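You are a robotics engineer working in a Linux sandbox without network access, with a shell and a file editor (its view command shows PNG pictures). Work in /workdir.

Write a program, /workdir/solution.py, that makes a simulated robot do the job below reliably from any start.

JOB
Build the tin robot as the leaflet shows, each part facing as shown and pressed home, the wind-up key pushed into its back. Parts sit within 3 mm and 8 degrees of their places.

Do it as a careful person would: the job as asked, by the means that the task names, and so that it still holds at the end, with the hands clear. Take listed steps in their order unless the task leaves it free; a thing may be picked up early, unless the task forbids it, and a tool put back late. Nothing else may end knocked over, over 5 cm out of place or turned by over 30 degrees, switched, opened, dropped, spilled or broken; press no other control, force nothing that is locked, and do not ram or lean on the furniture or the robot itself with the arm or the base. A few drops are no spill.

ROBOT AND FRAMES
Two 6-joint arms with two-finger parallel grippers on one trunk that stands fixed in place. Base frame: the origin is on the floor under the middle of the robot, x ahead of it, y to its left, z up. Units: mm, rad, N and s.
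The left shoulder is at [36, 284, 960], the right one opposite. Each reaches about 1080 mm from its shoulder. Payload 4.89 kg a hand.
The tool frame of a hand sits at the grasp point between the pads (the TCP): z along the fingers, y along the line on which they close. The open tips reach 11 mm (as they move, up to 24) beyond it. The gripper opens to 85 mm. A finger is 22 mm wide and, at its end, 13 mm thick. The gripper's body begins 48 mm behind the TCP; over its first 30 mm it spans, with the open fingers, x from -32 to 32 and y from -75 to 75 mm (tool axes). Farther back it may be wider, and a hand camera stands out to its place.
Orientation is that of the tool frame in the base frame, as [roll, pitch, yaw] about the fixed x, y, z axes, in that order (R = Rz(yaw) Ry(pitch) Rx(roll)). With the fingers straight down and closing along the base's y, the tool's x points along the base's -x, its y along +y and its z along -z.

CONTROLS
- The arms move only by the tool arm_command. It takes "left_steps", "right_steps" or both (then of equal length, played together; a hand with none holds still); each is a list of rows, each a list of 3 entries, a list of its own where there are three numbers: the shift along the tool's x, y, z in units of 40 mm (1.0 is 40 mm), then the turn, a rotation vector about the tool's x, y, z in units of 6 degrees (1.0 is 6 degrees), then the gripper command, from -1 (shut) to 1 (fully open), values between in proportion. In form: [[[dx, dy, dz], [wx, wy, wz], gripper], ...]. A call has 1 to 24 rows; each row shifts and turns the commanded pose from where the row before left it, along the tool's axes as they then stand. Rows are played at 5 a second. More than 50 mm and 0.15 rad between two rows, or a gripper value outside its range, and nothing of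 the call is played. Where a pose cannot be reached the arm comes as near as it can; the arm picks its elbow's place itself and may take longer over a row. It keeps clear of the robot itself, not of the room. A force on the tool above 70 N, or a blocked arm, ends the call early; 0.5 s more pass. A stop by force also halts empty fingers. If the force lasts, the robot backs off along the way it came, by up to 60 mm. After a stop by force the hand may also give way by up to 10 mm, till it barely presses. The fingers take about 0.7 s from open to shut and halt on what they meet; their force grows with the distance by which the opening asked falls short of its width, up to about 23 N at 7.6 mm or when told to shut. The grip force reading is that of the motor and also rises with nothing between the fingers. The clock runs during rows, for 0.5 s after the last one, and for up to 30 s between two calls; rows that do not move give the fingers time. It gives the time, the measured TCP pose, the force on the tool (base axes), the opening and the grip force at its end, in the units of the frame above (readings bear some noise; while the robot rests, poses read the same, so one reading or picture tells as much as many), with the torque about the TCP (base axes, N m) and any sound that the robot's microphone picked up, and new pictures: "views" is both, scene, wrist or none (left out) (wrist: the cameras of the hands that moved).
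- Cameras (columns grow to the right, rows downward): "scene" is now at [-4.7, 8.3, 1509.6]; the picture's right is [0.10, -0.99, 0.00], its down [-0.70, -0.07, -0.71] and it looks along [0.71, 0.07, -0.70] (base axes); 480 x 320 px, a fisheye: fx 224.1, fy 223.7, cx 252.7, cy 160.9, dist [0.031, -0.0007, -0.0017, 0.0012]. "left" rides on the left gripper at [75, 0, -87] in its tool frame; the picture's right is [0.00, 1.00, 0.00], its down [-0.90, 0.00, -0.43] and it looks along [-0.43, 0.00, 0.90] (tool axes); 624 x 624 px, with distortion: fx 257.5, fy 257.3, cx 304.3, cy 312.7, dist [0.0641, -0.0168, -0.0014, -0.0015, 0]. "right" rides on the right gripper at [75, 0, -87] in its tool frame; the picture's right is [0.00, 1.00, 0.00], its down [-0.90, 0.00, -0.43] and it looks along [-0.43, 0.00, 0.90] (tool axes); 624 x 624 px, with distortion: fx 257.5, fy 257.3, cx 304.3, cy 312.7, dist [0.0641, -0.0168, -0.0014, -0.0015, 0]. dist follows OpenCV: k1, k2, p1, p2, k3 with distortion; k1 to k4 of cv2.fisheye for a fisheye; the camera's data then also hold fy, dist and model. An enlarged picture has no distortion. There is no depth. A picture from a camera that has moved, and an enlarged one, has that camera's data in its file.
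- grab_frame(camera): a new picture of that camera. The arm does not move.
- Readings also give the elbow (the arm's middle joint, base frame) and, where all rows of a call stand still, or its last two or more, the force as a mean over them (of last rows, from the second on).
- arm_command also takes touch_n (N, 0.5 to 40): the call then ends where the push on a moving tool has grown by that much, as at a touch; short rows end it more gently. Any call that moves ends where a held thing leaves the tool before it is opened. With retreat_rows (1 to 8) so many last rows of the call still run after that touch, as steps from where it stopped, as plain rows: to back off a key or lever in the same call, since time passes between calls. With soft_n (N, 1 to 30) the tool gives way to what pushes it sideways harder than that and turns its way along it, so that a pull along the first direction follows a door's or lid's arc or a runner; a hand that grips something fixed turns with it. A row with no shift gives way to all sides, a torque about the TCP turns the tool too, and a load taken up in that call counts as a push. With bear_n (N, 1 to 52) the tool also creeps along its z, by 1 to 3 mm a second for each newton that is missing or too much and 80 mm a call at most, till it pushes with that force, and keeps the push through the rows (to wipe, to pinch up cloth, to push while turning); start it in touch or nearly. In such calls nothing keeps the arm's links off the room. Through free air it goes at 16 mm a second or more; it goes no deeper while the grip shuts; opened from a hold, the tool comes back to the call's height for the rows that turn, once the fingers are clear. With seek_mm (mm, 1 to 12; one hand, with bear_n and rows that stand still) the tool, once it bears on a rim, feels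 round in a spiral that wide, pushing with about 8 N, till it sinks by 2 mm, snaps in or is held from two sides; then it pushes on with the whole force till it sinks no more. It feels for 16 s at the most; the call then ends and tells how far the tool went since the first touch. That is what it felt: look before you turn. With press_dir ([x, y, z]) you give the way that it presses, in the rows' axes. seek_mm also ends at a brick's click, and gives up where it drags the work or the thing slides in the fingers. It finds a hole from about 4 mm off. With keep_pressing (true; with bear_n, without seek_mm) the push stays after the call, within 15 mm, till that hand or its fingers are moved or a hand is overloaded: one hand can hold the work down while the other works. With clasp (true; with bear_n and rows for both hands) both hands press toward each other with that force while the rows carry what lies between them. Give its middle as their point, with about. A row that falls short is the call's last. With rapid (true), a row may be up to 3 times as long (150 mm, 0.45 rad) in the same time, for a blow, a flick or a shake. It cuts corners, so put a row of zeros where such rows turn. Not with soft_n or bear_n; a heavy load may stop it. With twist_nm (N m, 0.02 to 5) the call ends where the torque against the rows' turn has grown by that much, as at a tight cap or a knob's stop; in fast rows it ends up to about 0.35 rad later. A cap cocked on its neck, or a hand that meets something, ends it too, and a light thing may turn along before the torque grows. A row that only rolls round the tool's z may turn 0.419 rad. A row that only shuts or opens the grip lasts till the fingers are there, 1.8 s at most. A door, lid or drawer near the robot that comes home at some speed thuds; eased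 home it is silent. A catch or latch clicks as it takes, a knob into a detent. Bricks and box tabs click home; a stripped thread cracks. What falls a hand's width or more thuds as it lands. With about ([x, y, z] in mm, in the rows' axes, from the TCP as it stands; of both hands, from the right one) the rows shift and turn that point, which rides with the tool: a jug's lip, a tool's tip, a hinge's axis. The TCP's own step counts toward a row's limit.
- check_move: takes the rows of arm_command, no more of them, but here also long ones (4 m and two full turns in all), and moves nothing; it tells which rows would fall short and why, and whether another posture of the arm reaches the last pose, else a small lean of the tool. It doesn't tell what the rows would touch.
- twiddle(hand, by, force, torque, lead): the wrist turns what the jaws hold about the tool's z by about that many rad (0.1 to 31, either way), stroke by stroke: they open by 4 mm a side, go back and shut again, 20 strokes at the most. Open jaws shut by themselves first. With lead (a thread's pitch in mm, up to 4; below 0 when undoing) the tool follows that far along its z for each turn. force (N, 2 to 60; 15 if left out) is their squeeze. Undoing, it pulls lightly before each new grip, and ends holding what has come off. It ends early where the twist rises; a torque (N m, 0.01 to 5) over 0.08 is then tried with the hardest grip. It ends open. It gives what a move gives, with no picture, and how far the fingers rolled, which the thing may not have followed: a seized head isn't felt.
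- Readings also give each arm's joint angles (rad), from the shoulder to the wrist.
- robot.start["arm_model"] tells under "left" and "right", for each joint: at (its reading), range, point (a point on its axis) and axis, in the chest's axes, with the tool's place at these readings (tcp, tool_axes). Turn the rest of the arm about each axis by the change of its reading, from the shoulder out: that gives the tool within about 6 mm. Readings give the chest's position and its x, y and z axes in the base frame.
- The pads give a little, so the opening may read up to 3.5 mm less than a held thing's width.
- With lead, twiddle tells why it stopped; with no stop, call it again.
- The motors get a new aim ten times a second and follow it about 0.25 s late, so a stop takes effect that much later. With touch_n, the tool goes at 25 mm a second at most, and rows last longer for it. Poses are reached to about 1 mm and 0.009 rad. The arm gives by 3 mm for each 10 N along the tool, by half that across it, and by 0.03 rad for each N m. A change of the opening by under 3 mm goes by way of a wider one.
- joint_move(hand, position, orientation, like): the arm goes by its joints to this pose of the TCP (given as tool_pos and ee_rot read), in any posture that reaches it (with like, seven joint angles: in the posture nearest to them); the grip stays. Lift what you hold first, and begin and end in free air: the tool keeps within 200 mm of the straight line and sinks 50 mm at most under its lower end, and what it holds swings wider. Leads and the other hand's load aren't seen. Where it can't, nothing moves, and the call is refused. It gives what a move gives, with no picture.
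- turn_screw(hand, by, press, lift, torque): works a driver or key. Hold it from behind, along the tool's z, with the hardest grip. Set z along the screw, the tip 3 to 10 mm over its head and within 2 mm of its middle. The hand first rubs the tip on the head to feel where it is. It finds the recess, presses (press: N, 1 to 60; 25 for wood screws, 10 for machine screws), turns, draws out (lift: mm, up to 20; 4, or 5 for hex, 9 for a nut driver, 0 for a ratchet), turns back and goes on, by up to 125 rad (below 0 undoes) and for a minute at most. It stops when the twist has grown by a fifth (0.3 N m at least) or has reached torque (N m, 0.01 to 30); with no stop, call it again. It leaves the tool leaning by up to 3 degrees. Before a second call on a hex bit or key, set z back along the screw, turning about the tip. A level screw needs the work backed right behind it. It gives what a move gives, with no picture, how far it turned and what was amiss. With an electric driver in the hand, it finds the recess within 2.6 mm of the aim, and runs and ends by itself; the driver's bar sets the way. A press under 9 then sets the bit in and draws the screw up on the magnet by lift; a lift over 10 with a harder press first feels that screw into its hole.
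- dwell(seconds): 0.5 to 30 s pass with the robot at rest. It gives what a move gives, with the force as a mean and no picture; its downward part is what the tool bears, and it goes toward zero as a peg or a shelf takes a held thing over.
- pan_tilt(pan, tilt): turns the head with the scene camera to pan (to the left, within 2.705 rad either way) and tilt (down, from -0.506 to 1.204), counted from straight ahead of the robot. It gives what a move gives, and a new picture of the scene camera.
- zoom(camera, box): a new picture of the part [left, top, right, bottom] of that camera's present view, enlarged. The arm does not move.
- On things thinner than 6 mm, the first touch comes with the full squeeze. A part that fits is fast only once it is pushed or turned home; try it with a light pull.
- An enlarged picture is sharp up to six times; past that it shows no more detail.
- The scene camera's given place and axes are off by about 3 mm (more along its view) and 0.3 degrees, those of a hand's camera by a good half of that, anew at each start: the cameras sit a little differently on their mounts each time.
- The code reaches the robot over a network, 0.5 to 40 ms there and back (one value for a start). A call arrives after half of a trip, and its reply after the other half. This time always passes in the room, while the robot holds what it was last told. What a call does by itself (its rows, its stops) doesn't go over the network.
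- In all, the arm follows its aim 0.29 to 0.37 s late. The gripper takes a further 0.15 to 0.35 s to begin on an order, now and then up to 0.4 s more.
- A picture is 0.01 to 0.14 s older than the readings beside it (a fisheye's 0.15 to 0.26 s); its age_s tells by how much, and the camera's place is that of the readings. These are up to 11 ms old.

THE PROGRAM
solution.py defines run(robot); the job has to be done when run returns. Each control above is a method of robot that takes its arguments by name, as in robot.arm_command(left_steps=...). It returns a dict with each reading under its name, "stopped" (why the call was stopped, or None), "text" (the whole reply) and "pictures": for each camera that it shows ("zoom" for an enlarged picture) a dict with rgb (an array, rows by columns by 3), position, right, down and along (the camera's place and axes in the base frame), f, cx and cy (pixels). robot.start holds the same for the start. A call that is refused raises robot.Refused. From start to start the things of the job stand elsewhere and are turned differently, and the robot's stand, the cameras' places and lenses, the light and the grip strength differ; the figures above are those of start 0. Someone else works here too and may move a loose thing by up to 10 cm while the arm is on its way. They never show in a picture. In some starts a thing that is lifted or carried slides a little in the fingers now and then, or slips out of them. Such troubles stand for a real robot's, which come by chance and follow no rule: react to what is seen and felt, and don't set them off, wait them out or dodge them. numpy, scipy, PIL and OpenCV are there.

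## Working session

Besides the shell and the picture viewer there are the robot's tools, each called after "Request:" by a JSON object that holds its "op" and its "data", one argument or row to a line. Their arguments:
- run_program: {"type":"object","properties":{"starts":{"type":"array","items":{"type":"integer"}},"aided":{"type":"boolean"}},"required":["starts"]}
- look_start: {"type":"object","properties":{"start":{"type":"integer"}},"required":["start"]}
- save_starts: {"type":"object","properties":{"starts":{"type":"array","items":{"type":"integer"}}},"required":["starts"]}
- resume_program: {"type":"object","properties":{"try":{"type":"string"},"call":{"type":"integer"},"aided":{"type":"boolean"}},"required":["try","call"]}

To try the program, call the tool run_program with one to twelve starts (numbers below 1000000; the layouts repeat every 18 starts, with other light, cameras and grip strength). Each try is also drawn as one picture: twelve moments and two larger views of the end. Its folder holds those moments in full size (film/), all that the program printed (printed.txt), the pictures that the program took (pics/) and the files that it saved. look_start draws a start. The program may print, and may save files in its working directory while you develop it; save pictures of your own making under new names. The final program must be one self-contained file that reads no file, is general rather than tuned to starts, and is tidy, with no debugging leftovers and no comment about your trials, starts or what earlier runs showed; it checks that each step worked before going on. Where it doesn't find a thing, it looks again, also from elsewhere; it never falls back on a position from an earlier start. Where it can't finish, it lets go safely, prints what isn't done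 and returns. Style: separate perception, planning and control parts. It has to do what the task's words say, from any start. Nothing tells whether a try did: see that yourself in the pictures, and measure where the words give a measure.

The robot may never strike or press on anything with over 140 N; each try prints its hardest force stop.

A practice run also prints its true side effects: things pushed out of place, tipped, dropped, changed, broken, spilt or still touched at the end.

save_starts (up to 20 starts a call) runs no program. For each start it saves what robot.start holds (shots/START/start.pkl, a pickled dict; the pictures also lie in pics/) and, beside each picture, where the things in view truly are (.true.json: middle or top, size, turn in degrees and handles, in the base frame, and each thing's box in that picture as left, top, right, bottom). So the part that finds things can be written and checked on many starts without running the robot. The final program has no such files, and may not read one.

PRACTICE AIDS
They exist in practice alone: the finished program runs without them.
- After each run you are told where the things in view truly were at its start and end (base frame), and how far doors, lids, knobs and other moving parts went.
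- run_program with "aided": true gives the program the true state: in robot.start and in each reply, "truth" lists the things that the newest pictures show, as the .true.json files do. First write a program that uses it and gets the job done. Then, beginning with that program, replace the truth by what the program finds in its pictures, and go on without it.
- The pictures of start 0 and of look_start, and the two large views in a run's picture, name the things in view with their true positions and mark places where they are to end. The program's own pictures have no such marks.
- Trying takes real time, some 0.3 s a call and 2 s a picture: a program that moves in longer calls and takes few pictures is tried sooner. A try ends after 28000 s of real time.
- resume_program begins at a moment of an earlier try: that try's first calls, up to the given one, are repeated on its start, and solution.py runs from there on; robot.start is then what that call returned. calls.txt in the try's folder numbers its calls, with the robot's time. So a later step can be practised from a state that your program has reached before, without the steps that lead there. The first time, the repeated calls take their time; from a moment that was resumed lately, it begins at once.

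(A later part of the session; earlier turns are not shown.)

```bash
cd /workdir; cat src/a_shapes.py src/b_fit.py
```

```text
"""Build the tin robot of the leaflet with two arms.

Sections: geometry and part shapes, perception, planning, control, and the job.
Lengths are in mm and angles in rad; poses are 4 x 4 matrices. In a part's own
frame z points up from its underside and its front faces -y.
"""
import functools
import itertools

import cv2
import numpy as np
from scipy.spatial import ConvexHull
from scipy.spatial.transform import Rotation

TABLE_Z = 740.0
HANDS = ('left', 'right')
inv = np.linalg.inv
norm = np.linalg.norm


# ----------------------------------------------------------------- geometry

def shift(x=0.0, y=0.0, z=0.0):
    pose = np.eye(4)
    pose[:3, 3] = x, y, z
    return pose


def turn(x=0.0, y=0.0, z=0.0):
    """The pose that turns by this rotation vector."""
    pose = np.eye(4)
    pose[:3, :3] = cv2.Rodrigues(np.array([x, y, z], float))[0]
    return pose


def apply(pose, points):
    return np.asarray(points, float) @ pose[:3, :3].T + pose[:3, 3]


def rotvec(matrix):
    return Rotation.from_matrix(matrix[:3, :3]).as_rotvec()


def yaw_of(pose):
    return np.arctan2(pose[1, 0], pose[0, 0])


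def wrap(angle, period=2 * np.pi):
    return (angle + period / 2) % period - period / 2


def on_table(x, y, yaw=0.0):
    return shift(x, y, TABLE_Z) @ turn(z=yaw)


def block(x, y, z, radius=0.0):
    """Corner points of a box whose edges may be rounded."""
    levels = 3 if radius >= 2 else 2
    ways = [d for d in itertools.product(range(levels), repeat=3) if max(d) == levels - 1]
    ways = np.array(ways if radius else [(1, 1, 1)], float)
    ways /= norm(ways, axis=1)[:, None]
    low, high = np.array([sorted(x), sorted(y), sorted(z)], float).T
    reach = (high - low) / 2 - radius + radius * ways
    return np.vstack([(low + high) / 2 + np.array(s) * reach for s in itertools.product((-1, 1), repeat=3)])


def lathe(profile, at=(0, 0, 0), axis='z', sides=24):
    """Points of a body of revolution with this (radius, height) profile."""
    angle = np.arange(sides) * 2 * np.pi / sides
    points = np.vstack([np.c_[r * np.cos(angle), r * np.sin(angle), np.full(sides, h)] for r, h in profile])
    return points[:, {'z': [0, 1, 2], 'y': [0, 2, 1], 'x': [2, 0, 1]}[axis]] + at


def pin(radius, foot, top, x=0.0, y=0.0, chamfer=1.0):
    return lathe([(radius, foot), (radius, top - chamfer), (radius - chamfer, top)], (x, y, 0), sides=20)


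def circle(radius, height, at=(0, 0, 0), axis='z', side=1):
    """A mark on a surface: its points and the way that the surface faces."""
    return lathe([(radius, height)], at, axis), side * np.eye(3)['xyz'.index(axis)]


class Shape:
    """A union of coloured convex solids, with circles marked on them."""

    def __init__(self, solids, marks=()):
        self.solids = solids
        self.points = np.vstack([points for _, points in solids])
        self.low, self.high = self.points.min(0), self.points.max(0)
        self.middle = (self.low + self.high) / 2
        self.radius = norm(self.points - self.middle, axis=1).max()
        self.hulls, ends, normals, faces, colours = [], [], [], [], []
        for colour, points in solids:
            hull = ConvexHull(points)
            face, k = np.nonzero(hull.neighbors > np.arange(len(hull.neighbors))[:, None])
            pair = np.stack([hull.equations[face, :3], hull.equations[hull.neighbors[face, k], :3]], 1)
            bent = (pair[:, 0] * pair[:, 1]).sum(1) < 0.9999
            corners = np.c_[hull.simplices[face, (k + 1) % 3], hull.simplices[face, (k + 2) % 3]]
            ends.append(points[corners[bent]])
            normals.append(pair[bent])
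            colours += [colour] * bent.sum()
            centre = points.mean(0)
            planes = np.unique(hull.equations.round(4), axis=0)
            self.hulls.append((colour, centre, norm(points - centre, axis=1).max(), planes))
            faces += [(colour, points[s], e[:3]) for s, e in zip(hull.simplices, hull.equations)]
        for points, normal in marks:
            ends.append(np.stack([points, np.roll(points, 1, 0)], 1))
            normals.append(np.tile(normal, (len(points), 2, 1)))
        self.ends, self.normals = np.vstack(ends), np.vstack(normals)
        self.sharp = (self.normals[:, 0] * self.normals[:, 1]).sum(1) < 0.55
        self.sharp[len(colours):] = True
        self.edge_colour = np.array(colours + ['mark'] * (len(self.ends) - len(colours)))
        self._sample_skin(faces)

    def _sample_skin(self, faces, count=900):
        """Spread points evenly over the faces, each with its normal and colour."""
        colours, corners, normals = (np.array(column) for column in zip(*faces))
        area = np.cumsum(norm(np.cross(corners[:, 1] - corners[:, 0], corners[:, 2] - corners[:, 0]), axis=1))
        face = np.searchsorted(area, (np.arange(count) + 0.5) * area[-1] / count)
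        blend = np.random.default_rng(0).dirichlet((1, 1, 1), count)
        self.skin = np.einsum('nk,nkj->nj', blend, corners[face])
        self.skin_normal, self.skin_colour = normals[face], colours[face]

    def hides(self, points, eye, grow=-0.08, colours=None):
        """Which points this shape, grown by so much, hides from the eye; with colours, by a solid of their own."""
        ray = eye - points
        length = norm(ray, axis=1)
        ray = ray / length[:, None]
        hidden = np.zeros(len(points), bool)

        def passing(centre, radius):
            offset = centre - points
            along = (offset * ray).sum(1)
            return ((offset ** 2).sum(1) - along ** 2 < (radius + 2 * max(grow, 0)) ** 2) & (along > -radius)

        if not passing(self.middle, self.radius).any():
            return hidden
        for colour, centre, radius, planes in self.hulls:
            k = np.nonzero(~hidden & passing(centre, radius) & (colours is None or colours == colour))[0]
            if len(k):
                slope = ray[k] @ planes[:, :3].T
                slope[np.abs(slope) < 1e-9] = 1e-9
                cross = -(points[k] @ planes[:, :3].T + planes[:, 3] - grow) / slope
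                enter = np.where(slope < 0, cross, 0).max(1).clip(0)
                hidden[k] = enter < np.minimum(np.where(slope > 0, cross, 1e9).min(1), length[k])
        return hidden

    def outline(self, eye, gap):
        """Visible edge points so far apart, their directions, and how plain each edge should be."""
        facing = np.einsum('nkj,nj->nk', self.normals, eye - self.ends[:, 0]) > 0
        contour = facing[:, 0] != facing[:, 1]
        edge = np.nonzero(contour | (facing[:, 0] & self.sharp))[0]
        way = self.ends[edge, 1] - self.ends[edge, 0]
        length = norm(way, axis=1)
        total = np.cumsum(length)
        station = np.arange(gap / 2, total[-1], gap)
        k = np.searchsorted(total, station)
        direction = way[k] / length[k, None]
        points = self.ends[edge[k], 1] - direction * (total[k] - station)[:, None]
        seen = ~self.hides(points, eye)
        points, edge = points[seen], edge[k][seen]
        backed = self.hides(points, 2 * points - eye, colours=self.edge_colour[edge])
        weight = np.where(contour[edge] & ~backed, 1.0, np.where(self.sharp[edge], 0.35, 0.0))
        return points[weight > 0], direction[seen][weight > 0], weight[weight > 0]

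    def surface(self, eye):
        """Visible surface points, their colours, and how squarely they face the eye."""
        ray = eye - self.skin
        facing = (ray * self.skin_normal).sum(1) / norm(ray, axis=1)
        k = np.nonzero(facing > 0.2)[0]
        k = k[~self.hides(self.skin[k] + 0.1 * self.skin_normal[k], eye)]
        return self.skin[k], self.skin_colour[k], facing[k]


# -------------------------------------------------------------- part shapes

SIDES = (-1, 1)


def feet_shape():
    solids = []
    for s in SIDES:
        solids += [('red', block((s * 3.3, s * 40.6), (-37.5, 37.5), (0, 15.9), 2)),
                   ('steel', pin(3.95, 15.9, 82, s * 22, 6.2)),
                   ('steel', pin(3.9, 15.9, 22.9, s * 22, -25))]
    return Shape(solids)


def leg_shape():
    solids = [('steel', lathe([(15, 0), (15, 6), (13, 9.5)])),
              ('steel', lathe([(13, 44.5), (15, 48), (15, 53.5), (14.5, 54)]))]
    solids += [('steel', lathe([(13, z - 3.5), (15, z), (13, z + 3.5)])) for z in range(13, 42, 7)]
    return Shape(solids, [circle(5.1, 54)])


def hip_shape():
    solids = [('black', block((-38.9, 38.9), (-26.9, 26.9), (0, 15.8), 1.9)),
              ('yellow', block((-11.1, 11.1), (-30.1, -26), (2, 14.5), 0.8))]
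    for s in SIDES:
        solids += [('black', block((s * 20.8, s * 31.7), (-21.5, 21.5), (14, 24), 1.2)),
                   ('black', block((-23, 23), (s * 15, s * 21.5), (14, 24), 1.2))]
    return Shape(solids)


def motor_shape():
    drum = [(x, s * y, z) for x in (-12.7, 12.7) for s in SIDES for y, z in ((5.2, 44), (3.1, 45.6), (0.1, 46.3))]
    solids = [('brass', block((-19.9, 19.9), (-13.9, 13.9), (0, 44))), ('black', np.array(drum))]
    return Shape(solids, [circle(3.55, s * 13.9, (0, 0, 30.2), 'y', s) for s in SIDES])


def chest_shape():
    solids = [('steel', block((-27.3, 27.3), (-31.5, -25), (10, 12)))]
    for s in SIDES:
        solids += [('green', block((-35, 35), (s * 25, s * 22.3), (0, 62))),
                   ('green', block((s * 35, s * 32.3), (-22.3, 22.3), (0, 62))),
                   ('steel', block((s * 24.6, s * 27.3), (-29, -25), (12, 35.5))),
                   ('steel', block((s * 20.8, s * 27.3), (-31.5, -29), (12, 35.5)))]
    return Shape(solids, [circle(r, 25.4, (0, 0, 30), 'y') for r in (7.1, 4.2)])


def panel_shape():
    solids = [('cream', block((-24, 24), (-3.1, 0), (0, 42))),
              ('cream', block((-20.1, 20.1), (-13.6, -1), (0, 42.1), 1.5))]
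    solids += [('black', lathe([(7, -14.1), (7, -13)], (s * 9.5, 0, 30), 'y')) for s in SIDES]
    solids += [(colour, lathe([(3.15, -14.6), (3.15, -13)], (x, 0, 11), 'y', 12))
               for x, colour in ((-11, 'red'), (0, 'yellow'), (11, 'green'))]
    return Shape(solids)


def key_shape():
    solids = [('brass', lathe([(8, 0), (8, 18)], (0, 0, 7), 'y', 6)),
              ('steel', lathe([(1.9, -34), (2.9, -33), (2.9, 0)], (0, 0, 7), 'y', 16))]
    solids += [('brass', lathe([(9.9, 5), (9.9, 9)], (s * 9.5, 25, 0))) for s in SIDES]
    return Shape(solids, [circle(4.45, 7 + 2 * up, (s * 9.5, 25, 0), side=up) for s in SIDES for up in SIDES])


def yoke_shape():
    arrow = [(x, y, z) for z in (29, 30.2) for x, y in ((0, -24), (-8.2, -16.7), (8.2, -16.7))]
    solids = [('black', block((-38.6, 38.6), (-24.9, 24.9), (22.3, 30), 0.8)),
              ('steel', block((-5.2, 5.2), (-5.2, 5.2), (28, 50.6), 1)),
              ('yellow', block((-11.1, 11.1), (-25.2, -24), (22.9, 29.6))),
              ('yellow', np.array(arrow))]
    for s in SIDES:
        solids += [('black', block((s * 36, s * 39), (-13.8, 13.8), (0, 23))),
                   ('black', block((s * 36, s * 64.1), (-13.8, 13.8), (0, 5), 0.5)),
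                   ('steel', block((s * 48.6, s * 56.2), (-3.8, 3.8), (3, 15), 1))]
    return Shape(solids)


def arm_shape():
    around = np.arange(8) * np.pi / 4
    reach = 11.1 + 2.75 * np.cos(around)
    claw = [np.c_[reach * np.sin(a), reach * np.cos(a) - 54.8, 8.1 + 2.75 * np.sin(around)]
            for a in np.linspace(-2.42, 2.42, 9)]
    solids = [('green', block((-10.9, 10.9), (-13.9, 13.9), (0, 24), 3.8)),
              ('steel', lathe([(7.8, -13.9), (7.8, -43.2)], (0, 0, 8.1), 'y', 16))]
    return Shape(solids + [('red', np.vstack(claw[k:k + 2])) for k in range(8)])


def head_shape():
    solids = [('cream', block((-25.9, 25.9), (-19.8, 19.8), (0, 36), 3.7)), ('steel', pin(4, 36, 42.9))]
    for s in SIDES:
        solids += [('steel', pin(2.55, 36, 42.9, s * 18.6, 0, 0.8)),
                   ('red', lathe([(6.7, s * 25), (6.7, s * 26.7), (6, s * 27.4)], (0, 0, 18.1), 'x')),
                   ('black', lathe([(6.9, -19), (6.9, -20)], (s * 11, 0, 22.5), 'y')),
                   ('yellow', lathe([(3.6, -19), (3.6, -21)], (s * 11, 0, 22.5), 'y', 12))]
    return Shape(solids)


def aerial_shape():
    return Shape([('blue', lathe([(6, 0), (6, 13), (2.7, 16.3)])),
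                  ('steel', lathe([(1.3, 16.3), (1.3, 32)], sides=10)),
                  ('blue', lathe([(1.5, 30.5), (3.55, 32.9), (3.55, 34.9), (1.5, 37.2)], sides=16))])


SHAPES = {
    'feet': feet_shape(), 'leg': leg_shape(), 'hip': hip_shape(), 'motor': motor_shape(),
    'chest': chest_shape(), 'panel': panel_shape(), 'key': key_shape(), 'yoke': yoke_shape(),
    'arm': arm_shape(), 'head': head_shape(), 'aerial': aerial_shape(),
    'lamp': Shape([('yellow', lathe([(8.95, 0), (8.95, 8.6), (7.65, 12), (3.7, 13.6)]))]),
    'beacon': Shape([('orange', lathe([(9.9, 0), (9.9, 10.4), (8.25, 15.3), (4.65, 18.7)]))]),
    'collar': Shape([('red', lathe([(14.05, 0), (14.05, 9)], sides=32))], [circle(8.4, 9), circle(8.4, 0, side=-1)]),
}
ROUND = ('lamp', 'leg', 'collar', 'beacon', 'aerial')


def fingertip(width):
    """How far the fingertips reach beyond the TCP at this opening."""
    return float(np.interp(width, (0, 10, 25, 40, 56, 71, 85), (24, 24.3, 23.7, 22.5, 19.9, 16, 10.7)))


def hand_blocks(width):
    """The hand as boxes (x, y and z ranges) in the tool frame."""
    tip, half = fingertip(width), width / 2
    blocks = [((-32, 32), (-75, 75), (-100, -48)), ((-39, 39), (-39, 39), (-290, -95)),
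              ((-58, 0), (-18, 18), (-124, -82)), ((30, 102), (-17, 17), (-128, -81))]
    for s in SIDES:
        blocks += [((-11, 11), (s * half, s * (half + 13)), (tip - 40, tip)),
                   ((-15, 15), (s * (half + 1), s * min(half + 33, 75)), (tip - 58, tip - 38)),
                   ((-19, 19), (s * 52, s * 76), (-50, -33)),
                   ((-19, 19), (s * min(half, 10), s * (half + 14)), (-50, tip - 45))]
    return blocks


class Thing:
    """A part of some kind at some pose."""

    def __init__(self, kind, pose):
        self.kind, self.pose = kind, pose

    @property
    def shape(self):
        return SHAPES[self.kind]

    @property
    def middle(self):
        return apply(self.pose, self.shape.middle)


# --------------------------------------------------------------- perception

CAMERA_IN_TOOL = shift(75, 0, -87) @ turn(y=-0.4457) @ turn(z=np.pi / 2)
RESTING = (50, 50, 0.01, 1e-4, 1e-4, 1.0)


def mounted(error):
    """The pose by which a camera is off, from its shift, turn and focal error."""
    return shift(*error[:3]) @ turn(*error[3:6])


class View:
    """An enlarged (pinhole) picture with the camera that took it."""

    def __init__(self, picture, camera, error, hands=()):
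        self.rgb, self.camera, self.hands = picture['rgb'], camera, hands
        self.centre = np.array([picture['cx'], picture['cy']], float)
        self.given = shift(*picture['position'])
        axes = np.array([picture['right'], picture['down'], picture['along']]).T
        self.given[:3, :3] = Rotation.from_matrix(axes).as_matrix()
        self.given_focal = picture['f']
        self.smooth = cv2.GaussianBlur(self.rgb.astype(np.float32) / 255, (0, 0), 0.8)
        self.correct(error)

    def correct(self, error):
        self.error = error
        self.pose = self.given @ mounted(error)
        self.eye = self.pose[:3, 3]
        self.focal = self.given_focal * (1 + error[6])

    def local(self, points):
        return (points - self.eye) @ self.pose[:3, :3]

    def project(self, points):
        local = self.local(points)
        return local[..., :2] / local[..., 2:].clip(1) * self.focal + self.centre

    def scale(self, point):
        """Pixels per mm at this point."""
        return self.focal / max(self.local(point)[2], 1)

    def inside(self, pixels, margin=3):
        return ((pixels >= margin) & (pixels < len(self.rgb) - margin)).all(-1)

    def onto(self, pixels, height=TABLE_Z):
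        """Where the rays of these pixels meet a level plane."""
        flat = (np.asarray(pixels, float) - self.centre) / self.focal
        rays = np.concatenate([flat, np.ones_like(flat[..., :1])], -1) @ self.pose[:3, :3].T
        return self.eye + rays * (height - self.eye[2]) / np.minimum(rays[..., 2:], -1e-3)

    def unhidden(self, points, blockers):
        """Which points are in the picture and hidden neither by the fingers nor by a blocker."""
        seen = self.inside(self.project(points))
        covers = [(b.shape, b.pose, -0.08) for b in blockers]
        covers += [(finger_shape(round(width), name == self.camera), tool, 0.8) for name, tool, width in self.hands]
        for shape, pose, grow in covers:
            back = inv(pose)
            if seen.any():
                seen[seen] = ~shape.hides(apply(back, points[seen]), apply(back, self.eye), grow)
        return seen

    def edge_distance(self):
        """For each of 8 orientations, how far (px) each pixel lies from an edge of about that orientation."""
        slopes = np.stack([cv2.Sobel(self.smooth, cv2.CV_32F, *axis) for axis in ((1, 0), (0, 1))])
        size = np.hypot(*slopes)
        across, down = np.take_along_axis(slopes, size.argmax(2)[None, ..., None], 3)[..., 0]
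        faint = 1000 * max(3.2 * np.median(size.max(2)), 0.07)
        edges = cv2.Canny((1000 * across).astype(np.int16), (1000 * down).astype(np.int16), faint, 1.6 * faint, L2gradient=True)
        angle = np.arctan2(down, across)
        alike = [(edges > 0) & (np.abs(wrap(angle - k * np.pi / 8, np.pi)) < 0.4) for k in range(8)]
        return np.stack([cv2.distanceTransform((~mask).astype(np.uint8), cv2.DIST_L2, 3) for mask in alike])

    def normals(self, points, direction):
        """The pixels of edge points, and the edges' normals in the picture."""
        pixels = self.project(points)
        tangent = self.project(points + 0.1 * direction) - pixels
        return pixels, np.c_[-tangent[:, 1], tangent[:, 0]] / (norm(tangent, axis=1)[:, None] + 1e-9)

    def edge_match(self, pixels, normals, tolerance):
        """From 0 to 1: how near these pixels lie to edges with these normals."""
        way = np.round(np.arctan2(normals[:, 1], normals[:, 0]) * 8 / np.pi).astype(int) % 8
        u, v = np.moveaxis((pixels + 0.5).clip(0, len(self.rgb) - 1).astype(int), -1, 0)
        return 1 / (1 + (self.edge_distance[way, v, u] / max(tolerance, 1.0)) ** 4)

    def edge_profiles(self, pixels, normals, half):
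        """Edge strength along each normal, from -half to half pixels."""
        steps = np.arange(-half - 1, half + 2)[:, None]
        sideways = np.c_[-normals[:, 1], normals[:, 0]]
        colour = 0
        for offset in (-2, 0, 2):
            line = ((pixels + offset * sideways)[:, None] + normals[:, None] * steps).astype(np.float32)
            colour = colour + cv2.remap(self.smooth, line, None, cv2.INTER_LINEAR, borderMode=cv2.BORDER_REPLICATE)
        return norm(colour[:, 2:] - colour[:, :-2], axis=2) / 3


@functools.lru_cache(maxsize=None)
def finger_shape(width, own):
    """A hand as it hides things from its own camera or from another one."""
    blocks = hand_blocks(width)
    if own:
        blocks[:4] = [((-20, 20), (-24, 24), (-100, -48))]
    return Shape([('black', block(*b)) for b in blocks])


def visible_edges(things, view, blockers, gap):
    """Edge points of the things in the base frame, their directions and their weights."""
    found = []
    for thing in things:
        points, direction, weight = thing.shape.outline(apply(inv(thing.pose), view.eye), gap)
        points = apply(thing.pose, points)
        seen = view.unhidden(points, [t for t in {*things, *blockers} if t is not thing])
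        weight = weight * np.where(points[:, 2] < TABLE_Z + 1, 0.3, 1.0)
        found.append((points[seen], direction[seen] @ thing.pose[:3, :3].T, weight[seen]))
    return [np.concatenate(column) for column in zip(*found)]


def edge_offsets(view, points, direction, reach):
    """Pixels, normals, offsets (px) to the picture's edges within reach (px), and their strengths."""
    pixels, normals = view.normals(points, direction)
    half = int(3 * reach) + 2
    profile = view.edge_profiles(pixels, normals, half) ** 2
    peaks = (profile / (profile.max(1, keepdims=True) + 0.03 ** 2)) ** 2
    steps = np.arange(-half, half + 1)
    near = peaks * np.exp(-steps ** 2 / 2 / reach ** 2)
    offset = near @ steps / (near.sum(1) + 1e-9)
    peak = peaks * np.exp(-(steps - offset[:, None]) ** 2 / 2 / max(reach / 2, 1.2) ** 2)
    offset = peak @ steps / (peak.sum(1) + 1e-9)
    return pixels, normals, offset, near.sum(1) / (near.sum(1) + 0.3)


def edge_equations(view, points, direction, weight, reach_mm):
    """Edge offsets (mm), their weights, and their slopes by a point's shift and by the camera's error."""
    scale = view.scale(points.mean(0))
    reach = max(reach_mm * scale, 1.0)
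    pixels, normals, offset, strength = edge_offsets(view, points, direction, reach)
    local = view.local(points)
    slope = np.c_[normals, -(normals * local[:, :2]).sum(1) / local[:, 2]] * view.focal / local[:, 2:] / scale
    by_camera = np.c_[-slope, -np.cross(local, slope), (normals * (pixels - view.centre)).sum(1) / scale]
    weight = weight * strength / (1 + (offset / reach) ** 2)
    return offset / scale, weight, slope @ view.pose[:3, :3].T, by_camera


class Group:
    """Things that a fit moves as one, by about slack (shifts, then turns) along the axes of frame.

    After the fit, share is the part of their visible edges that the pictures confirm.
    """

    def __init__(self, things, slack, frame=None):
        self.things, self.slack = things, slack
        self.frame = shift(*things[0].pose[:3, 3]) if frame is None else frame
        self.share = self.length = 0.0


def seek(group, views, blockers=(), count=1500):
    """Move a group to the best match within 2.5 times its slack, by ever finer random trials."""
    blockers, frame, slack = {*blockers, *group.things}, group.frame, np.array(group.slack)
    gap = 1.5 if len(group.things) == 1 else 3.0
    edges = [(view, *visible_edges(group.things, view, blockers, gap)) for view in views]
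    edges = [(view, points, view.normals(points, way)[1], weight) for view, points, way, weight in edges if len(points) > 5]
    if not edges:
        return
    lever = np.sqrt(np.mean([norm(e[1] - frame[:3, 3], axis=1).mean() ** 2 for e in edges])) + 5
    random = np.random.default_rng(0)
    trials = np.vstack([np.zeros(6), random.normal(size=(2 * count, 6)).clip(-2.5, 2.5) * slack])
    for tolerance in (1.6, 0.9, 0.5, 0.35):
        turns = frame[:3, :3] @ Rotation.from_rotvec(trials[:, 3:]).as_matrix() @ frame[:3, :3].T
        origins = apply(frame, trials[:, :3])[:, None]
        score = sum(view.edge_match(view.project((points - frame[:3, 3]) @ turns.transpose(0, 2, 1) + origins),
                                    normals, tolerance * view.scale(points.mean(0))) @ weight
                    for view, points, normals, weight in edges) / sum(e[3].sum() for e in edges)
        best = trials[np.argsort(0.004 * np.square(trials / slack).sum(1) - score)[:count // 30]]
        spread = np.minimum(slack / 2, np.repeat((0.6 * tolerance, 0.6 * tolerance / lever), 3))
        trials = np.vstack([best, np.repeat(best, 29, 0) + random.normal(size=(29 * len(best), 6)) * spread])
    for thing in group.things:
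        thing.pose = frame @ mounted(best[0]) @ inv(frame) @ thing.pose


def fit(groups, views, blockers=(), camera_slack=(1e-6,) * 7, reach=1.5, gap=1.0):
    """Move the groups, and correct the views' cameras, till the shapes lie on the pictures' edges."""
    cameras = sorted({view.camera for view in views})
    blockers = {*blockers, *(thing for group in groups for thing in group.things)}
    stiffness = 1 / np.square(np.concatenate([g.slack for g in groups] + [camera_slack] * len(cameras)))
    own = np.arange(6 * len(groups)).reshape(-1, 6)
    lens = dict(zip(cameras, own.size + np.arange(7 * len(cameras)).reshape(-1, 7)))
    total = np.zeros(len(stiffness))
    for stage in (r for r in (4.0, 2.5, 1.5, 0.9, 0.5, 0.25) if r <= reach):
        edges = [(k, view, *visible_edges(g.things, view, blockers, gap)) for k, g in enumerate(groups) for view in views]
        moved = [np.eye(4)] * len(groups)
        for _ in range(3):
            matrix, pull, tally = np.diag(stiffness), -stiffness * total, np.zeros((len(groups), 2))
            for k, view, points, direction, weight in edges:
                if len(points) > 5:
                    points, frame = apply(moved[k], points), groups[k].frame
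                    offset, used, slope, by_camera = edge_equations(view, points, direction, weight, stage)
                    rows = np.c_[slope @ frame[:3, :3], np.cross(points - frame[:3, 3], slope) @ frame[:3, :3], by_camera]
                    index, weighted = np.r_[own[k], lens[view.camera]], rows.T * used * gap / (0.5 + stage) ** 2
                    matrix[np.ix_(index, index)] += weighted @ rows
                    pull[index] += weighted @ offset
                    tally[k] += used.sum() * gap, weight.sum() * gap
            step = np.linalg.solve(matrix, pull)
            total += step
            moved = [g.frame @ mounted(step[k]) @ inv(g.frame) @ m for g, k, m in zip(groups, own, moved)]
            for view in views:
                view.correct(view.error + step[lens[view.camera]])
        for group, move, (matched, length) in zip(groups, moved, tally):
            group.share, group.length = matched / max(length, 8.0), length
            for thing in group.things:
                thing.pose = move @ thing.pose
```

```bash
cd /workdir; cat src/d_plan.py src/e_control.py; cat dev/xlib.py; cat solution.py
```

```text
# ----------------------------------------------------------------- planning

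DOWN = np.diag([-1.0, 1.0, -1.0, 1.0])
MIRROR = np.diag([1.0, -1.0, 1.0, 1.0])
SHOULDER = np.array([60.0, 420.0, 960.0])
JOINT_RANGE = np.array([[-2.9, 2.9], [-1.6, 1.9], [0.2, 2.75], [-1.08, 4.7], [0.3, 2.84], [-2.98, 2.98]])


def tool_at(point, yaw=0.0, tilt=0.0):
    """A tool pose, fingers down. The camera looks toward yaw; tilt swings the fingers that way."""
    return shift(*point) @ turn(z=yaw) @ turn(y=-tilt) @ DOWN


def viewpoint(target, yaw, elevation, distance):
    """The tool pose whose camera looks at the target, toward yaw and down by elevation."""
    tool = tool_at((0, 0, 0), yaw, np.pi / 2 - 0.4457 - elevation)
    return shift(*(target - apply(tool @ CAMERA_IN_TOOL, (0, 0, distance)))) @ tool


def solve_arm(hand, tool):
    """Joint angles (elbow up) and the boxes of wrist and forearm; None beyond reach."""
    if hand == 'right':
        tool = MIRROR @ tool @ MIRROR
    x, z = tool[:3, 0], tool[:3, 2]
    wrist = tool[:3, 3] - 242.1 * z - SHOULDER
    if np.hypot(*wrist[:2]) < 200:
        return None
    heading = np.arctan2(wrist[1], wrist[0]) + np.arcsin(134 / np.hypot(*wrist[:2]))
    out, side = np.array([[np.cos(heading), np.sin(heading), 0], [-np.sin(heading), np.cos(heading), 0]])
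    axis = np.array([-z[2] * side[1], z[2] * side[0], z[0] * side[1] - z[1] * side[0]])
    bend = np.arctan2(norm(axis), -z @ side)
    axis /= norm(axis) + 1e-9
    knuckle = wrist - 100 * axis
    cosine = ((knuckle @ out) ** 2 + knuckle[2] ** 2 - 425 ** 2 - 392 ** 2) / (2 * 425 * 392)
    if abs(cosine) > 1:
        return None
    elbow = np.arccos(cosine)
    lift = np.arctan2(knuckle @ out, knuckle[2]) - np.arctan2(392 * np.sin(elbow), 425 + 392 * cosine)
    roll = np.arctan2(-tool[:3, 1] @ axis, -x @ axis)
    joints = np.array([-heading, lift, elbow, lift + elbow + np.arctan2(axis[2], axis @ out), bend, roll])
    if (joints < JOINT_RANGE[:, 0]).any() or (joints > JOINT_RANGE[:, 1]).any():
        return None
    forearm = np.sin(lift + elbow) * out + (0, 0, np.cos(lift + elbow))
    across = np.cos(lift + elbow) * out - (0, 0, np.sin(lift + elbow))
    third = axis[2] * out - (0, 0, axis @ out)
    centres = SHOULDER + np.array([wrist - 55 * axis, knuckle + 60 * side, knuckle + 127 * side - 196 * forearm])
    axes = np.array([[axis, side, third], [axis, side, third], [forearm, side, across]])
    halves = np.array([[100, 41, 41], [42, 125, 42], [235, 50, 50]], float)
    flip = (1, -1, 1) if hand == 'right' else 1
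    return joints, Boxes(centres * flip, axes * flip, halves)


class Boxes:
    """Oriented boxes: centres, axes (as rows) and half sizes."""

    def __init__(self, centres, axes, halves):
        self.centres, self.axes, self.halves = centres, axes, halves

    @classmethod
    def of(cls, blocks):
        spans = np.sort(np.array(blocks, float).reshape(-1, 3, 2), axis=2)
        return cls(spans.mean(2), np.tile(np.eye(3), (len(spans), 1, 1)), np.diff(spans)[..., 0] / 2)

    @classmethod
    def join(cls, groups):
        groups = [cls.of([]), *groups]
        return cls(*(np.concatenate([getattr(g, name) for g in groups]) for name in ('centres', 'axes', 'halves')))

    def at(self, pose):
        return Boxes(apply(pose, self.centres), self.axes @ pose[:3, :3].T, self.halves)

    def gap(self, other, enough=40.0):
        """The clearance to other boxes by separating axes, up to enough."""
        own = np.einsum('nk,nkj->nj', self.halves, np.abs(self.axes))
        theirs = np.einsum('nk,nkj->nj', other.halves, np.abs(other.axes))
        apart = other.centres - self.centres[:, None]
        i, j = np.nonzero((np.abs(apart) - own[:, None] - theirs).max(2) < enough)
        if not len(i):
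            return enough
        a, b = self.axes[i], other.axes[j]
        crossed = np.cross(a[:, :, None], b[:, None]).reshape(-1, 9, 3)
        size = norm(crossed, axis=2, keepdims=True)
        ways = np.concatenate([a, b, np.where(size > 0.05, crossed / (size + 1e-9), a[:, :1])], 1)
        gaps = np.abs(np.einsum('nwj,nj->nw', ways, apart[i, j]))
        gaps -= np.einsum('nwk,nk->nw', np.abs(ways @ a.transpose(0, 2, 1)), self.halves[i])
        gaps -= np.einsum('nwk,nk->nw', np.abs(ways @ b.transpose(0, 2, 1)), other.halves[j])
        return min(enough, gaps.max(1).min())


def rough_boxes(kind):
    """A few boxes around a part, in its own frame."""
    shape = SHAPES[kind]
    groups = {'feet': [(0, 3), (1,), (4,), (2,), (5,)], 'yoke': [(0,), (1,), (5, 8), (6, 9)], 'arm': [(0,), range(1, 10)],
              'key': [(0,), (1,), (2, 3)], 'chest': [(1, 5), (0, 4, 8)], 'head': [(0, 3, 4, 7), (1, 2, 6)],
              'aerial': [(0,), (1, 2)], 'hip': [(0, 1), (2, 4)]}.get(kind, [range(len(shape.solids))])
    clouds = [np.vstack([shape.solids[k][1] for k in group]) for group in groups]
    return Boxes.of([np.c_[cloud.min(0), cloud.max(0)] for cloud in clouds])


PART_BOXES = {kind: rough_boxes(kind) for kind in SHAPES}
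TABLE_BOX = Boxes.of([((400, 1600), (-1500, 1500), (TABLE_Z - 300, TABLE_Z))])


def boxes_of(things):
    return Boxes.join([PART_BOXES[thing.kind].at(thing.pose) for thing in things])


def lean_and_yaw(tool):
    """A tool's orientation as a turn about the vertical followed by a lean."""
    z = tool[:3, 2]
    lean = np.array([z[1], -z[0], 0]) * np.arccos(np.clip(-z[2], -1, 1)) / (np.hypot(z[0], z[1]) + 1e-9)
    return lean, yaw_of(turn(*-lean) @ tool @ DOWN)


def between(start, end, step=45.0, angle=0.14, laps=0):
    """Poses on the straight way from start (left out) to end; laps adds full turns of yaw."""
    (lean_a, yaw_a), (lean_b, yaw_b) = lean_and_yaw(start), lean_and_yaw(end)
    spin = wrap(yaw_b - yaw_a) + 2 * np.pi * laps
    way = end[:3, 3] - start[:3, 3]
    count = int(max(norm(way) / step, np.hypot(spin, norm(lean_b - lean_a)) * 1.05 / angle)) + 1
    return [shift(*start[:3, 3] + s * way) @ turn(*lean_a + s * (lean_b - lean_a)) @ turn(z=yaw_a + s * spin) @ DOWN
            for s in np.arange(1, count + 1) / count]


def routes(hand, start, end):
    """Ways from start to end, the plainest first: straight, over the top, or by way of open air."""
    def raised(tool, height):
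        rise = max(height - tool[2, 3], 0)
        back = -tool[:3, 2] if tool[2, 2] < -0.7 else np.array([0, 0, 1.0])
        return shift(*back * rise / back[2]) @ tool

    stops = [[]] + [[raised(start, z), raised(end, z)] for z in (860, 900, 950, 1000, 1050, 1100)]
    sign = 1 if hand == 'left' else -1
    for z in (900, 1000, 1060):
        for x, y in ((640, 300), (560, 120), (760, 330), (520, 0)):
            stops.append([raised(start, z), tool_at((x, sign * y, z + 30)), raised(end, z)])
    for via in stops:
        path, corners = [], [start, *via, end]
        for a, b in zip(corners, corners[1:]):
            if np.abs(a - b).max() > 1e-3:
                rolls = [solve_arm(hand, pose) for pose in (a, b)]
                laps = 0
                if all(rolls):
                    roll = (rolls[1][0][5] - rolls[0][0][5]) * sign
                    spin = wrap(lean_and_yaw(b)[1] - lean_and_yaw(a)[1])
                    laps = round((roll - spin) / (2 * np.pi))
                path += between(a, b, laps=laps)
        yield path or [end]


def clearance(hand, tool, carried, obstacles, enough=40.0):
    """Least gap of the arm and of what it carries (boxes in the tool frame); None beyond reach."""
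    solved = solve_arm(hand, tool)
    return solved and Boxes.join([solved[1], carried.at(tool)]).gap(obstacles, enough)


def find_route(hand, start, end, carried, obstacles, margin=14.0):
    """A path on which the arm keeps its margin, or as much of it as it has near the ends."""
    ends = [(pose[:3, 3], clearance(hand, pose, carried, obstacles) or 0.0) for pose in (start, end)]
    if not solve_arm(hand, end):
        return None
    for path in routes(hand, start, end):
        roll, before = None, start
        for pose in path:
            solved = solve_arm(hand, pose)
            if not solved or (roll is not None and abs(solved[0][5] - roll) > 1):
                break
            roll = solved[0][5]
            tests = between(before, pose, step=18.0, angle=0.16)
            needs = [min(margin, *(gap - 1 + 0.03 * norm(t[:3, 3] - p) for p, gap in ends)) for t in tests]
            if solved[1].gap(obstacles) < needs[-1] or \
                    any(carried.at(t).gap(obstacles, margin) < need for t, need in zip(tests, needs)):
                break
            before = pose
        else:
            return path
    return None


# ------------------------------------------------------------------ control

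class Trouble(Exception):
    """A step did not go as planned."""


class Hand:
    """One arm with its gripper and camera."""

    def __init__(self, body, name):
        self.body, self.name = body, name
        self.lens = body.robot.start['pictures'][name]
        self.error = np.zeros(7)
        self.asked = 85.0

    def reading(self, name):
        return self.body.state[f'{self.name}_{name}']

    @property
    def tool(self):
        pose = shift(*self.reading('tool_pos'))
        pose[:3, :3] = Rotation.from_euler('xyz', self.reading('ee_rot')).as_matrix()
        return pose

    @property
    def width(self):
        return self.reading('grip_width')

    def rows(self, path):
        rows, before = [], self.tool
        for pose in path:
            step = inv(before) @ pose
            rows.append([(step[:3, 3] / 40).tolist(), (rotvec(step) / np.radians(6)).tolist(), self.asked / 42.5 - 1])
            before = pose
        return rows

    def play(self, path, **options):
        """Follow a path; returns why the arm stopped early, or None."""
        while path:
            stopped = self.body.command({self.name: self.rows(path[:24])}, **options)
            if stopped:
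                return stopped
            path = path[24:]
        return None

    def glide(self, target, step=12.0, **options):
        """Go straight to a pose; a compliant call lands more exactly than a plain one."""
        return self.play(between(self.tool, target, step), **{'soft_n': 30, **options})

    def settle(self, target, within=0.5, tries=3):
        for _ in range(tries):
            off = inv(target) @ self.tool
            if norm(off[:3, 3]) < within and norm(rotvec(off)) < 0.008:
                break
            self.glide(target)

    def fingers(self, width, pause=1):
        self.asked = float(np.clip(width, 0, 85))
        self.play([self.tool] * pause)

    def bear(self, force, rows=5, **options):
        """Press along the tool's z; returns the reply's text."""
        self.play([self.tool] * rows, bear_n=force, **options)
        return self.body.state['text']

    def look(self, point, radius):
        """An enlarged picture of the ball around a point."""
        tool = self.tool
        local = apply(inv(tool @ CAMERA_IN_TOOL), point)
        flat = local[:2] / local[2]
        k1, k2 = self.lens['dist'][:2]
        bent = flat * (1 + k1 * (flat @ flat) + k2 * (flat @ flat) ** 2)
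        size = len(self.lens['rgb'])
        half = int(np.clip(radius / local[2] * self.lens['f'] * np.sqrt(1 + flat @ flat), size / 12, size / 2 - 1))
        u, v = np.clip(bent * self.lens['f'] + (self.lens['cx'], self.lens['cy']), half, size - half).astype(int).tolist()
        reply = self.body.robot.zoom(camera=self.name, box=[u - half, v - half, u + half, v + half])
        hands = [(hand.name, hand.tool, hand.width) for hand in self.body.hands.values()]
        return View(reply['pictures']['zoom'], self.name, self.error, hands)


class Body:
    """The robot with its latest readings."""

    def __init__(self, robot):
        self.robot, self.state = robot, robot.start
        self.hands = {name: Hand(self, name) for name in HANDS}

    def command(self, rows, **options):
        self.state = self.robot.arm_command(**{name + '_steps': r for name, r in rows.items()}, **options)
        return self.state['stopped']

    def rest(self, seconds=0.5):
        self.state = self.robot.dwell(seconds=seconds)
import sys,pickle,time
sys.path.insert(0,'/workdir/dev')
from core import *
np.set_printoptions(precision=2,suppress=True,linewidth=200)
D=np.radians
def start0():
    L={'feet':(818.4,-49.5,47.4),'leg1':(702.3,-109.3,0),'leg2':(707.5,6.3,0),'motor':(674.5,-204.2,41.2),'panel':(755,-266.5,-75.8),'key':(869,-268,-53.6),
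    'collar':(915.5,71,0),'lamp1':(685.5,268.3,0),'lamp2':(951.9,-361,0),'hip':(716.5,114.7,106.1),'chest':(829.4,91.6,32.3),'yoke':(954,178.7,-107.7),
    'arm1':(788.1,246.5,-99.2),'arm2':(941.5,-270,58.2),'head':(791.4,-152.9,64.1),'beacon':(939.4,-10.7,0),'aerial1':(811.3,301.9,0),'aerial2':(945,-115,0)}
    return {n:Thing(n.rstrip('12'),on_table(x,y,D(a))) for n,(x,y,a) in L.items()}
def P(p): return f'{p[:3,3]} r{np.degrees(rotvec(p))}'
LOG=[]
def log(tag,view,things):
    LOG.append((tag,dict(rgb=view.rgb,pose=view.pose.copy(),given=view.given,f=view.focal,gf=view.given_focal,c=view.centre,hands=view.hands,camera=view.camera,error=view.error),[(t.kind,t.pose.copy()) for t in things]))
def unlog(d):
    g=d['given']
    v=View(dict(rgb=d['rgb'],cx=d['c'][0],cy=d['c'][1],position=g[:3,3],right=g[:3,0],down=g[:3,1],along=g[:3,2],f=d['gf']),d.get('camera','own'),d.get('error',np.zeros(7)),d['hands'] if 'hands' in d else [('own',d['tool'],d['width'])])
    if 'error' not in d:
        e=inv(g)@d['pose']; v.correct(np.r_[e[:3,3],rotvec(e),d['f']/d['gf']-1])
    return v
# closing axis, width, tip height, dx, dy
G={'feet':('x',52,60,0,6.2),'lamp':('x',17.9,2,0,0),'leg':('y',30,30,0,0),'hip':('y',57,2.5,0,-1.6),'motor':('y',27.8,22,0,0),'chest':('y',50,42,0,0),
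   'panel':('x',40.2,25.5,0,-14.6),'key':('x',38.8,1.5,0,25),'yoke':('y',49.8,18,0,0),'arm':('y',27.8,17,0,0),'collar':('y',28.1,1.5,0,0),'head':('y',39.6,14,0,0),
   'beacon':('y',19.8,2,0,0),'aerial':('y',12,2,0,0)}
def grips(kind):
    ax,w,h,dx,dy=G[kind]
    return [tool_at((dx,dy,h+fingertip(w)),(np.pi/2 if ax=='x' else 0)+k*np.pi) for k in (0,1)]
class X:
    def __init__(s,robot,state=None):
        s.robot=robot
        if state: 
            d=pickle.load(open(state,'rb')); robot.start['pictures']=d['lens']
        s.body=Body(robot); s.H=s.body.hands; s.T=start0(); s.toy=['feet']; s.held={}
        if state:
            s.T={n:Thing(k,p) for n,(k,p) in d['T'].items()}; s.toy=d['toy']; s.held=d['held']
            for h in HANDS: s.H[h].error=d['err'][h]; s.H[h].asked=d['asked'][h]
            s.body.rest()
    def save(s,name='state'):
        pickle.dump(dict(T={n:(t.kind,t.pose) for n,t in s.T.items()},toy=s.toy,held=s.held,err={h:s.H[h].error for h in HANDS},asked={h:s.H[h].asked for h in HANDS},
            lens={h:s.H[h].lens for h in HANDS}),open(name+'.pkl','wb'))
        print('saved',name,s.body.state['time']); pickle.dump(LOG,open('log.pkl','wb'))
    def carried(s,h):
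        b=[Boxes.of(hand_blocks(s.H[h].width))]
        if h in s.held: n,p=s.held[h]; b.append(PART_BOXES[s.T[n].kind].at(p))
        return Boxes.join(b)
    def obstacles(s,h,skip=()):
        o='left' if h=='right' else 'right'
        held=[v[0] for v in s.held.values()]
        b=[TABLE_BOX,boxes_of([t for n,t in s.T.items() if n not in held and n not in skip]),Boxes.of([((1010,1250),(-235,205),(740,800)),((1045,1250),(-235,205),(740,870)),((1080,1250),(-235,205),(740,1010))]),s.carried(o).at(s.H[o].tool)]
        a=solve_arm(o,s.H[o].tool)
        if a: b.append(a[1])
        return Boxes.join(b)
    def go(s,h,pose,skip=()):
        path=find_route(h,s.H[h].tool,pose,s.carried(h),s.obstacles(h,skip))
        if path is None: raise Trouble(f'no route {h} {P(pose)} {solve_arm(h,pose) is not None}')
        st=s.H[h].play(path+[pose])
        if st: print('STOP',st)
    def park(s,h):
        s.go(h,tool_at((600,380 if h=='left' else -380,1020)))
    def say(s,h,tag):
        H=s.H[h]; t=s.body.state['text']
        extra=[l for l in t.split('\n') if not any(k in l for k in('_tool_pos','_ee_rot','_ft_force','_torque','_grip_width','_grasp_force','joint angles','_elbow','chest','head pan','time:','joints allow','mean force'))]
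        extra=[l[:60] for l in extra]
        print(f'[{s.body.state["time"]:.1f}] {tag} {h} {H.tool[:3,3]} F{np.array(H.reading("ft_force"))} w{H.width} g{H.reading("grasp_force")}',' | '.join(extra))
    def calib(s,h,names,target):
        H=s.H[h]; views=[]
        for yaw,el,dist in ((0,50,300),(90,55,170),(-90,55,170),(180,65,260),(0,40,170),(45,75,200),(-45,50,240)):
            try: s.go(h,viewpoint(target,D(yaw),D(el),dist))
            except Trouble as e: print(e); continue
            s.body.rest(); views.append(H.look(target,90))
        T=[s.T[n] for n in names]; t=time.process_time()
        H.error=calibrate(T,views,list(s.T.values()))
        print(h,'error',H.error[:3],np.degrees(H.error[3:6]),H.error[6]*1000,time.process_time()-t)
        for v in views: log('calib '+h,v,T)
        for n in names: print(n,P(s.T[n].pose))
    def relook(s,h,names,tag,radius=None,slack=(2,2,.01,1e-4,1e-4,.04),reach=2.5,centre=None):
        T=[s.T[n] for n in names]; H=s.H[h]
        v=H.look(T[0].middle if centre is None else centre,radius or T[0].shape.radius+15)
        before=T[0].pose
        sl=(*slack[:5],1e-4) if T[0].kind in ROUND else slack
        g=Group(T,sl); bl=list(s.T.values()); seek(g,[v],bl); fit([g],[v],bl,reach=0.5); c=g.share
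        print(' fit',tag,names[0],f'{c:.2f}',P(inv(before)@T[0].pose)); log(tag,v,T); return v
    def grip_fit(s,h,v,tag,slack=(1,0.7,0.5,0.01,0.03,0.02)):
        n,p=s.held[h]; t=s.T[n]; H=s.H[h]; t.pose=H.tool@p
        g=Group([t],slack,H.tool); seek(g,[v]); fit([g],[v],reach=0.5,gap=0.6); c=g.share
        q=inv(H.tool)@t.pose; print(' grip fit',tag,n,f'{c:.2f}',q[:3,3]-p[:3,3],np.degrees(rotvec(q@inv(p)))); log(tag,v,[t]); return q
    def pick(s,h,n,g,tilt=0,yaw=None,margin=10,lift=45):
        H=s.H[h]; t=s.T[n]; w=G[t.kind][1]
        if yaw is not None: t.pose=shift(*t.pose[:3,3])@turn(z=yaw)
        g=grips(t.kind)[g] if isinstance(g,int) else g
        if tilt: g=g@shift(z=fingertip(w)-6)@turn(y=tilt)@shift(z=-fingertip(w)+6-11*abs(np.sin(tilt)))
        H.asked=min(85,w+2*margin)
        up=t.shape.high[2]-G[t.kind][2]+20
        s.go(h,t.pose@g@shift(z=-up)); s.body.rest()
        s.relook(h,[n],'pick')
        H.settle(t.pose@g@shift(z=-up+8),1.0,1)
        H.glide(t.pose@g,touch_n=8); s.say(h,'down'); print('  off',P(inv(t.pose@g)@H.tool))
        H.fingers(0,2); s.say(h,'shut')
        p=inv(H.tool)@t.pose; p[:3,3]-=np.array([0,(inv(g)@shift())[1,3]*0+p[1,3]-inv(g)[1,3],0])
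        s.held[h]=(n,p)
        H.glide(shift(z=lift)@H.tool); s.say(h,'lifted')
        v=H.look(apply(H.tool@p,t.shape.middle),t.shape.radius+10); s.grip_fit(h,v,'lifted')
    def release(s,h,margin=7,up=40):
        H=s.H[h]; n,p=s.held.pop(h); s.T[n].pose=H.tool@p
        H.fingers(G[s.T[n].kind][1]+2*margin,3); s.say(h,'open')
        H.glide(H.tool@shift(z=-up))
    def put(s,h,pose):
        H=s.H[h]; n,p=s.held[h]; goal=pose@inv(p)
        s.go(h,shift(z=25)@goal); H.glide(shift(z=4)@goal); H.glide(shift(z=-4)@goal,step=3,touch_n=4); s.say(h,'put'); print('  off',P(inv(pose)@H.tool@p))
        s.release(h); s.T[n].pose=on_table(*s.T[n].pose[:2,3],yaw_of(s.T[n].pose))
    def station(s,o,point,az=45,el=20,dist=290):
        sg=1 if o=='left' else -1
        s.go(o,viewpoint(point,-sg*D(az),D(el),dist)); s.body.rest()
    def both(s,h,seat,tag,own=True,update=True):
        H=s.H[h]; n,p=s.held[h]; F=s.T['feet']; t=s.T[n]; o='left' if h=='right' else 'right'
        t.pose=H.tool@p; c=(apply(F.pose@seat,(0,0,0))+t.middle)/2; r=max(60,norm(t.middle-c)+t.shape.radius+10)
        V=[s.H[k].look(c,r) for k in ((h,o) if own else (o,))]
        toy=Group([s.T[m] for m in s.toy],(2,2,.2,2e-3,2e-3,.04)); part=Group([t],(1.5,0.7,2,0.01,0.05,0.02),H.tool); F0=F.pose; bl=list(s.T.values())
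        seek(toy,V,bl); seek(part,V,bl); fit([toy,part],V,bl,(.3,.3,.3,.002,.002,.002,1e-4),reach=0.9)
        q=inv(H.tool)@t.pose
        print(f' both {tag} toy {toy.share:.2f}',P(inv(F0)@F.pose),f'part {part.share:.2f}',q[:3,3]-p[:3,3],np.degrees(rotvec(q@inv(p))))
        for v in V: log(tag+' '+n,v,toy.things+[t])
        if update: s.held[h]=(n,q)
    def hover(s,h,seat,up,az=45):
        H=s.H[h]; n,p=s.held[h]; F=s.T['feet']; o='left' if h=='right' else 'right'
        s.go(h,F.pose@seat@shift(z=up+(42 if n=='chest' else 12))@inv(p)); H.glide(F.pose@seat@shift(z=up)@inv(p))
        s.station(o,apply(F.pose@seat,(0,0,up)),az)
        s.both(h,seat,'hover')
        H.settle(F.pose@seat@shift(z=up)@inv(s.held[h][1]),0.4); s.off(h,seat,'aligned')
    def verify(s,h,n):
        o='left' if h=='right' else 'right'; t=s.T[n]; V=[s.H[k].look(t.middle,max(60,t.shape.radius+15)) for k in (h,o)]
        toy=Group([s.T[m] for m in s.toy if m!=n],(2,2,.2,2e-3,2e-3,.04)); part=Group([t],(1,1,3,0.03,0.03,0.04)); bl=list(s.T.values())
        seek(toy,V,bl); seek(part,V,bl); fit([toy,part],V,bl,(.3,.3,.3,.002,.002,.002,1e-4),reach=0.9)
        print(f' verify toy {toy.share:.2f} part {part.share:.2f}',P(inv(s.T['feet'].pose@SEAT[n])@t.pose))
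        for v in V: log('verify '+n,v,toy.things+[t])
        t.pose=s.T['feet'].pose@SEAT[n]
    def off(s,h,seat,tag):
        n,p=s.held[h]; s.say(h,tag); print('  off',P(inv(s.T['feet'].pose@seat)@s.H[h].tool@p))
    def seated(s,n,seat):
        s.T[n].pose=s.T['feet'].pose@seat; s.toy.append(n)
SEAT={'lamp1':shift(-22,-25,15.9),'lamp2':shift(22,-25,15.9),'leg1':shift(22,6.2,15.9),'leg2':shift(-22,6.2,15.9),'hip':shift(0,6.2,70),'motor':shift(0,6.2,86.2),'chest':shift(0,6.2,86),
 'panel':shift(0,6.2-25.9,98.3),'key':shift(0,31.7,109),'yoke':shift(0,6.2,125.7),'arm1':shift(-52.4,6.2,130.7),'arm2':shift(52.4,6.2,130.7),'collar':shift(0,6.2,155.7),'head':shift(0,6.2,164.7),
 'beacon':shift(0,6.2,200.7),'aerial1':shift(-18.6,6.2,200.7),'aerial2':shift(18.6,6.2,200.7)}
def underside(x,h,tag):
    o='left' if h=='right' else 'right'; n,p=x.held[h]; sg=1 if h=='left' else -1
    x.go(h,tool_at((660,sg*80,1010),-sg*np.pi/2,D(55))); x.body.rest()
    x.T[n].pose=x.H[h].tool@p; c=x.T[n].middle
    x.go(o,viewpoint(c,sg*np.pi/2,D(0),200)); x.body.rest()
    x.T[n].pose=x.H[h].tool@p
    v=x.H[o].look(c,x.T[n].shape.radius+8); log('under '+tag,v,[x.T[n]]); x.park(o)
def steps(x,h,n,forces=(3,6,10,15,20,28)):
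    H=x.H[h]; seat=SEAT[n]; p=x.held[h][1]
    H.glide(x.T['feet'].pose@seat@shift(z=-3)@inv(p),step=3,touch_n=3); x.off(h,seat,'touch')
    for f in forces:
        H.bear(f,5); x.off(h,seat,f'bear {f}')
def choose(x,n,seat,hands=HANDS):
    t=x.T[n]; best=None
    for h in hands:
        for gi,g in enumerate(grips(t.kind)):
            B=Boxes.of(hand_blocks(G[t.kind][1]+20)); ob=x.obstacles(h,[n])
            for yaw in ([None] if t.kind not in ROUND else np.arange(12)*np.pi/6):
                p=t.pose if yaw is None else shift(*t.pose[:3,3])@turn(z=yaw)
                for flip in ((0,np.pi) if t.kind=='motor' else (0,)):
                    a=clearance(h,p@g,B,Boxes.join([boxes_of([u for m,u in x.T.items() if m!=n])]))
                    b=solve_arm(h,x.T['feet'].pose@seat@turn(z=flip)@g)
                    if a is None or not b or not solve_arm(h,p@g@shift(z=-80)): continue
                    front=(x.T['feet'].pose@seat@turn(z=flip)@g)[0,0]
                    sc=min(a,15)-abs(b[0][5])-0.5*abs(solve_arm(h,p@g)[0][5])-3*front
                    if best is None or sc>best[0]: best=(sc,h,gi,yaw,flip,a)
    print(n,best); return best
def whole(x,n,up,under=False,forces=(6,11)):
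    _,h,gi,yaw,flip,_=choose(x,n,SEAT[n]); SEAT[n]=SEAT[n]@turn(z=flip)
    x.park('left' if h=='right' else 'right')
    x.pick(h,n,gi,yaw=yaw)
    if under: underside(x,h,n)
    x.hover(h,SEAT[n],up); steps(x,h,n,forces)
    x.release(h); x.body.rest(); x.seated(n,SEAT[n]); x.verify(h,n); x.save(n)
import sys; sys.path.insert(0,'/workdir/dev')
from xlib import *
def run(robot):
    body=Body(robot); H=body.hands; out=[]
    for x,y in((690,410),(950,410),(950,140),(690,140)):
        paths={}
        for h,k in(('left',1),('right',-1)):
            eye=viewpoint(np.array([x,k*y,740.]),0,D(70),400)@CAMERA_IN_TOOL
            tool=tool_at((0,0,0),0,D(20)); tool=shift(*eye[:3,3]-apply(tool,CAMERA_IN_TOOL[:3,3]))@tool
            paths[h]=between(H[h].tool,tool)
        n=max(map(len,paths.values()))+1
        body.command({h:H[h].rows(p+[p[-1]]*(n-len(p))) for h,p in paths.items()})
        for h,k in(('left',1),('right',-1)): log('tile',H[h].look(np.array([x,k*y,740.]),205),[])
    pickle.dump(LOG,open('log.pkl','wb'))
```

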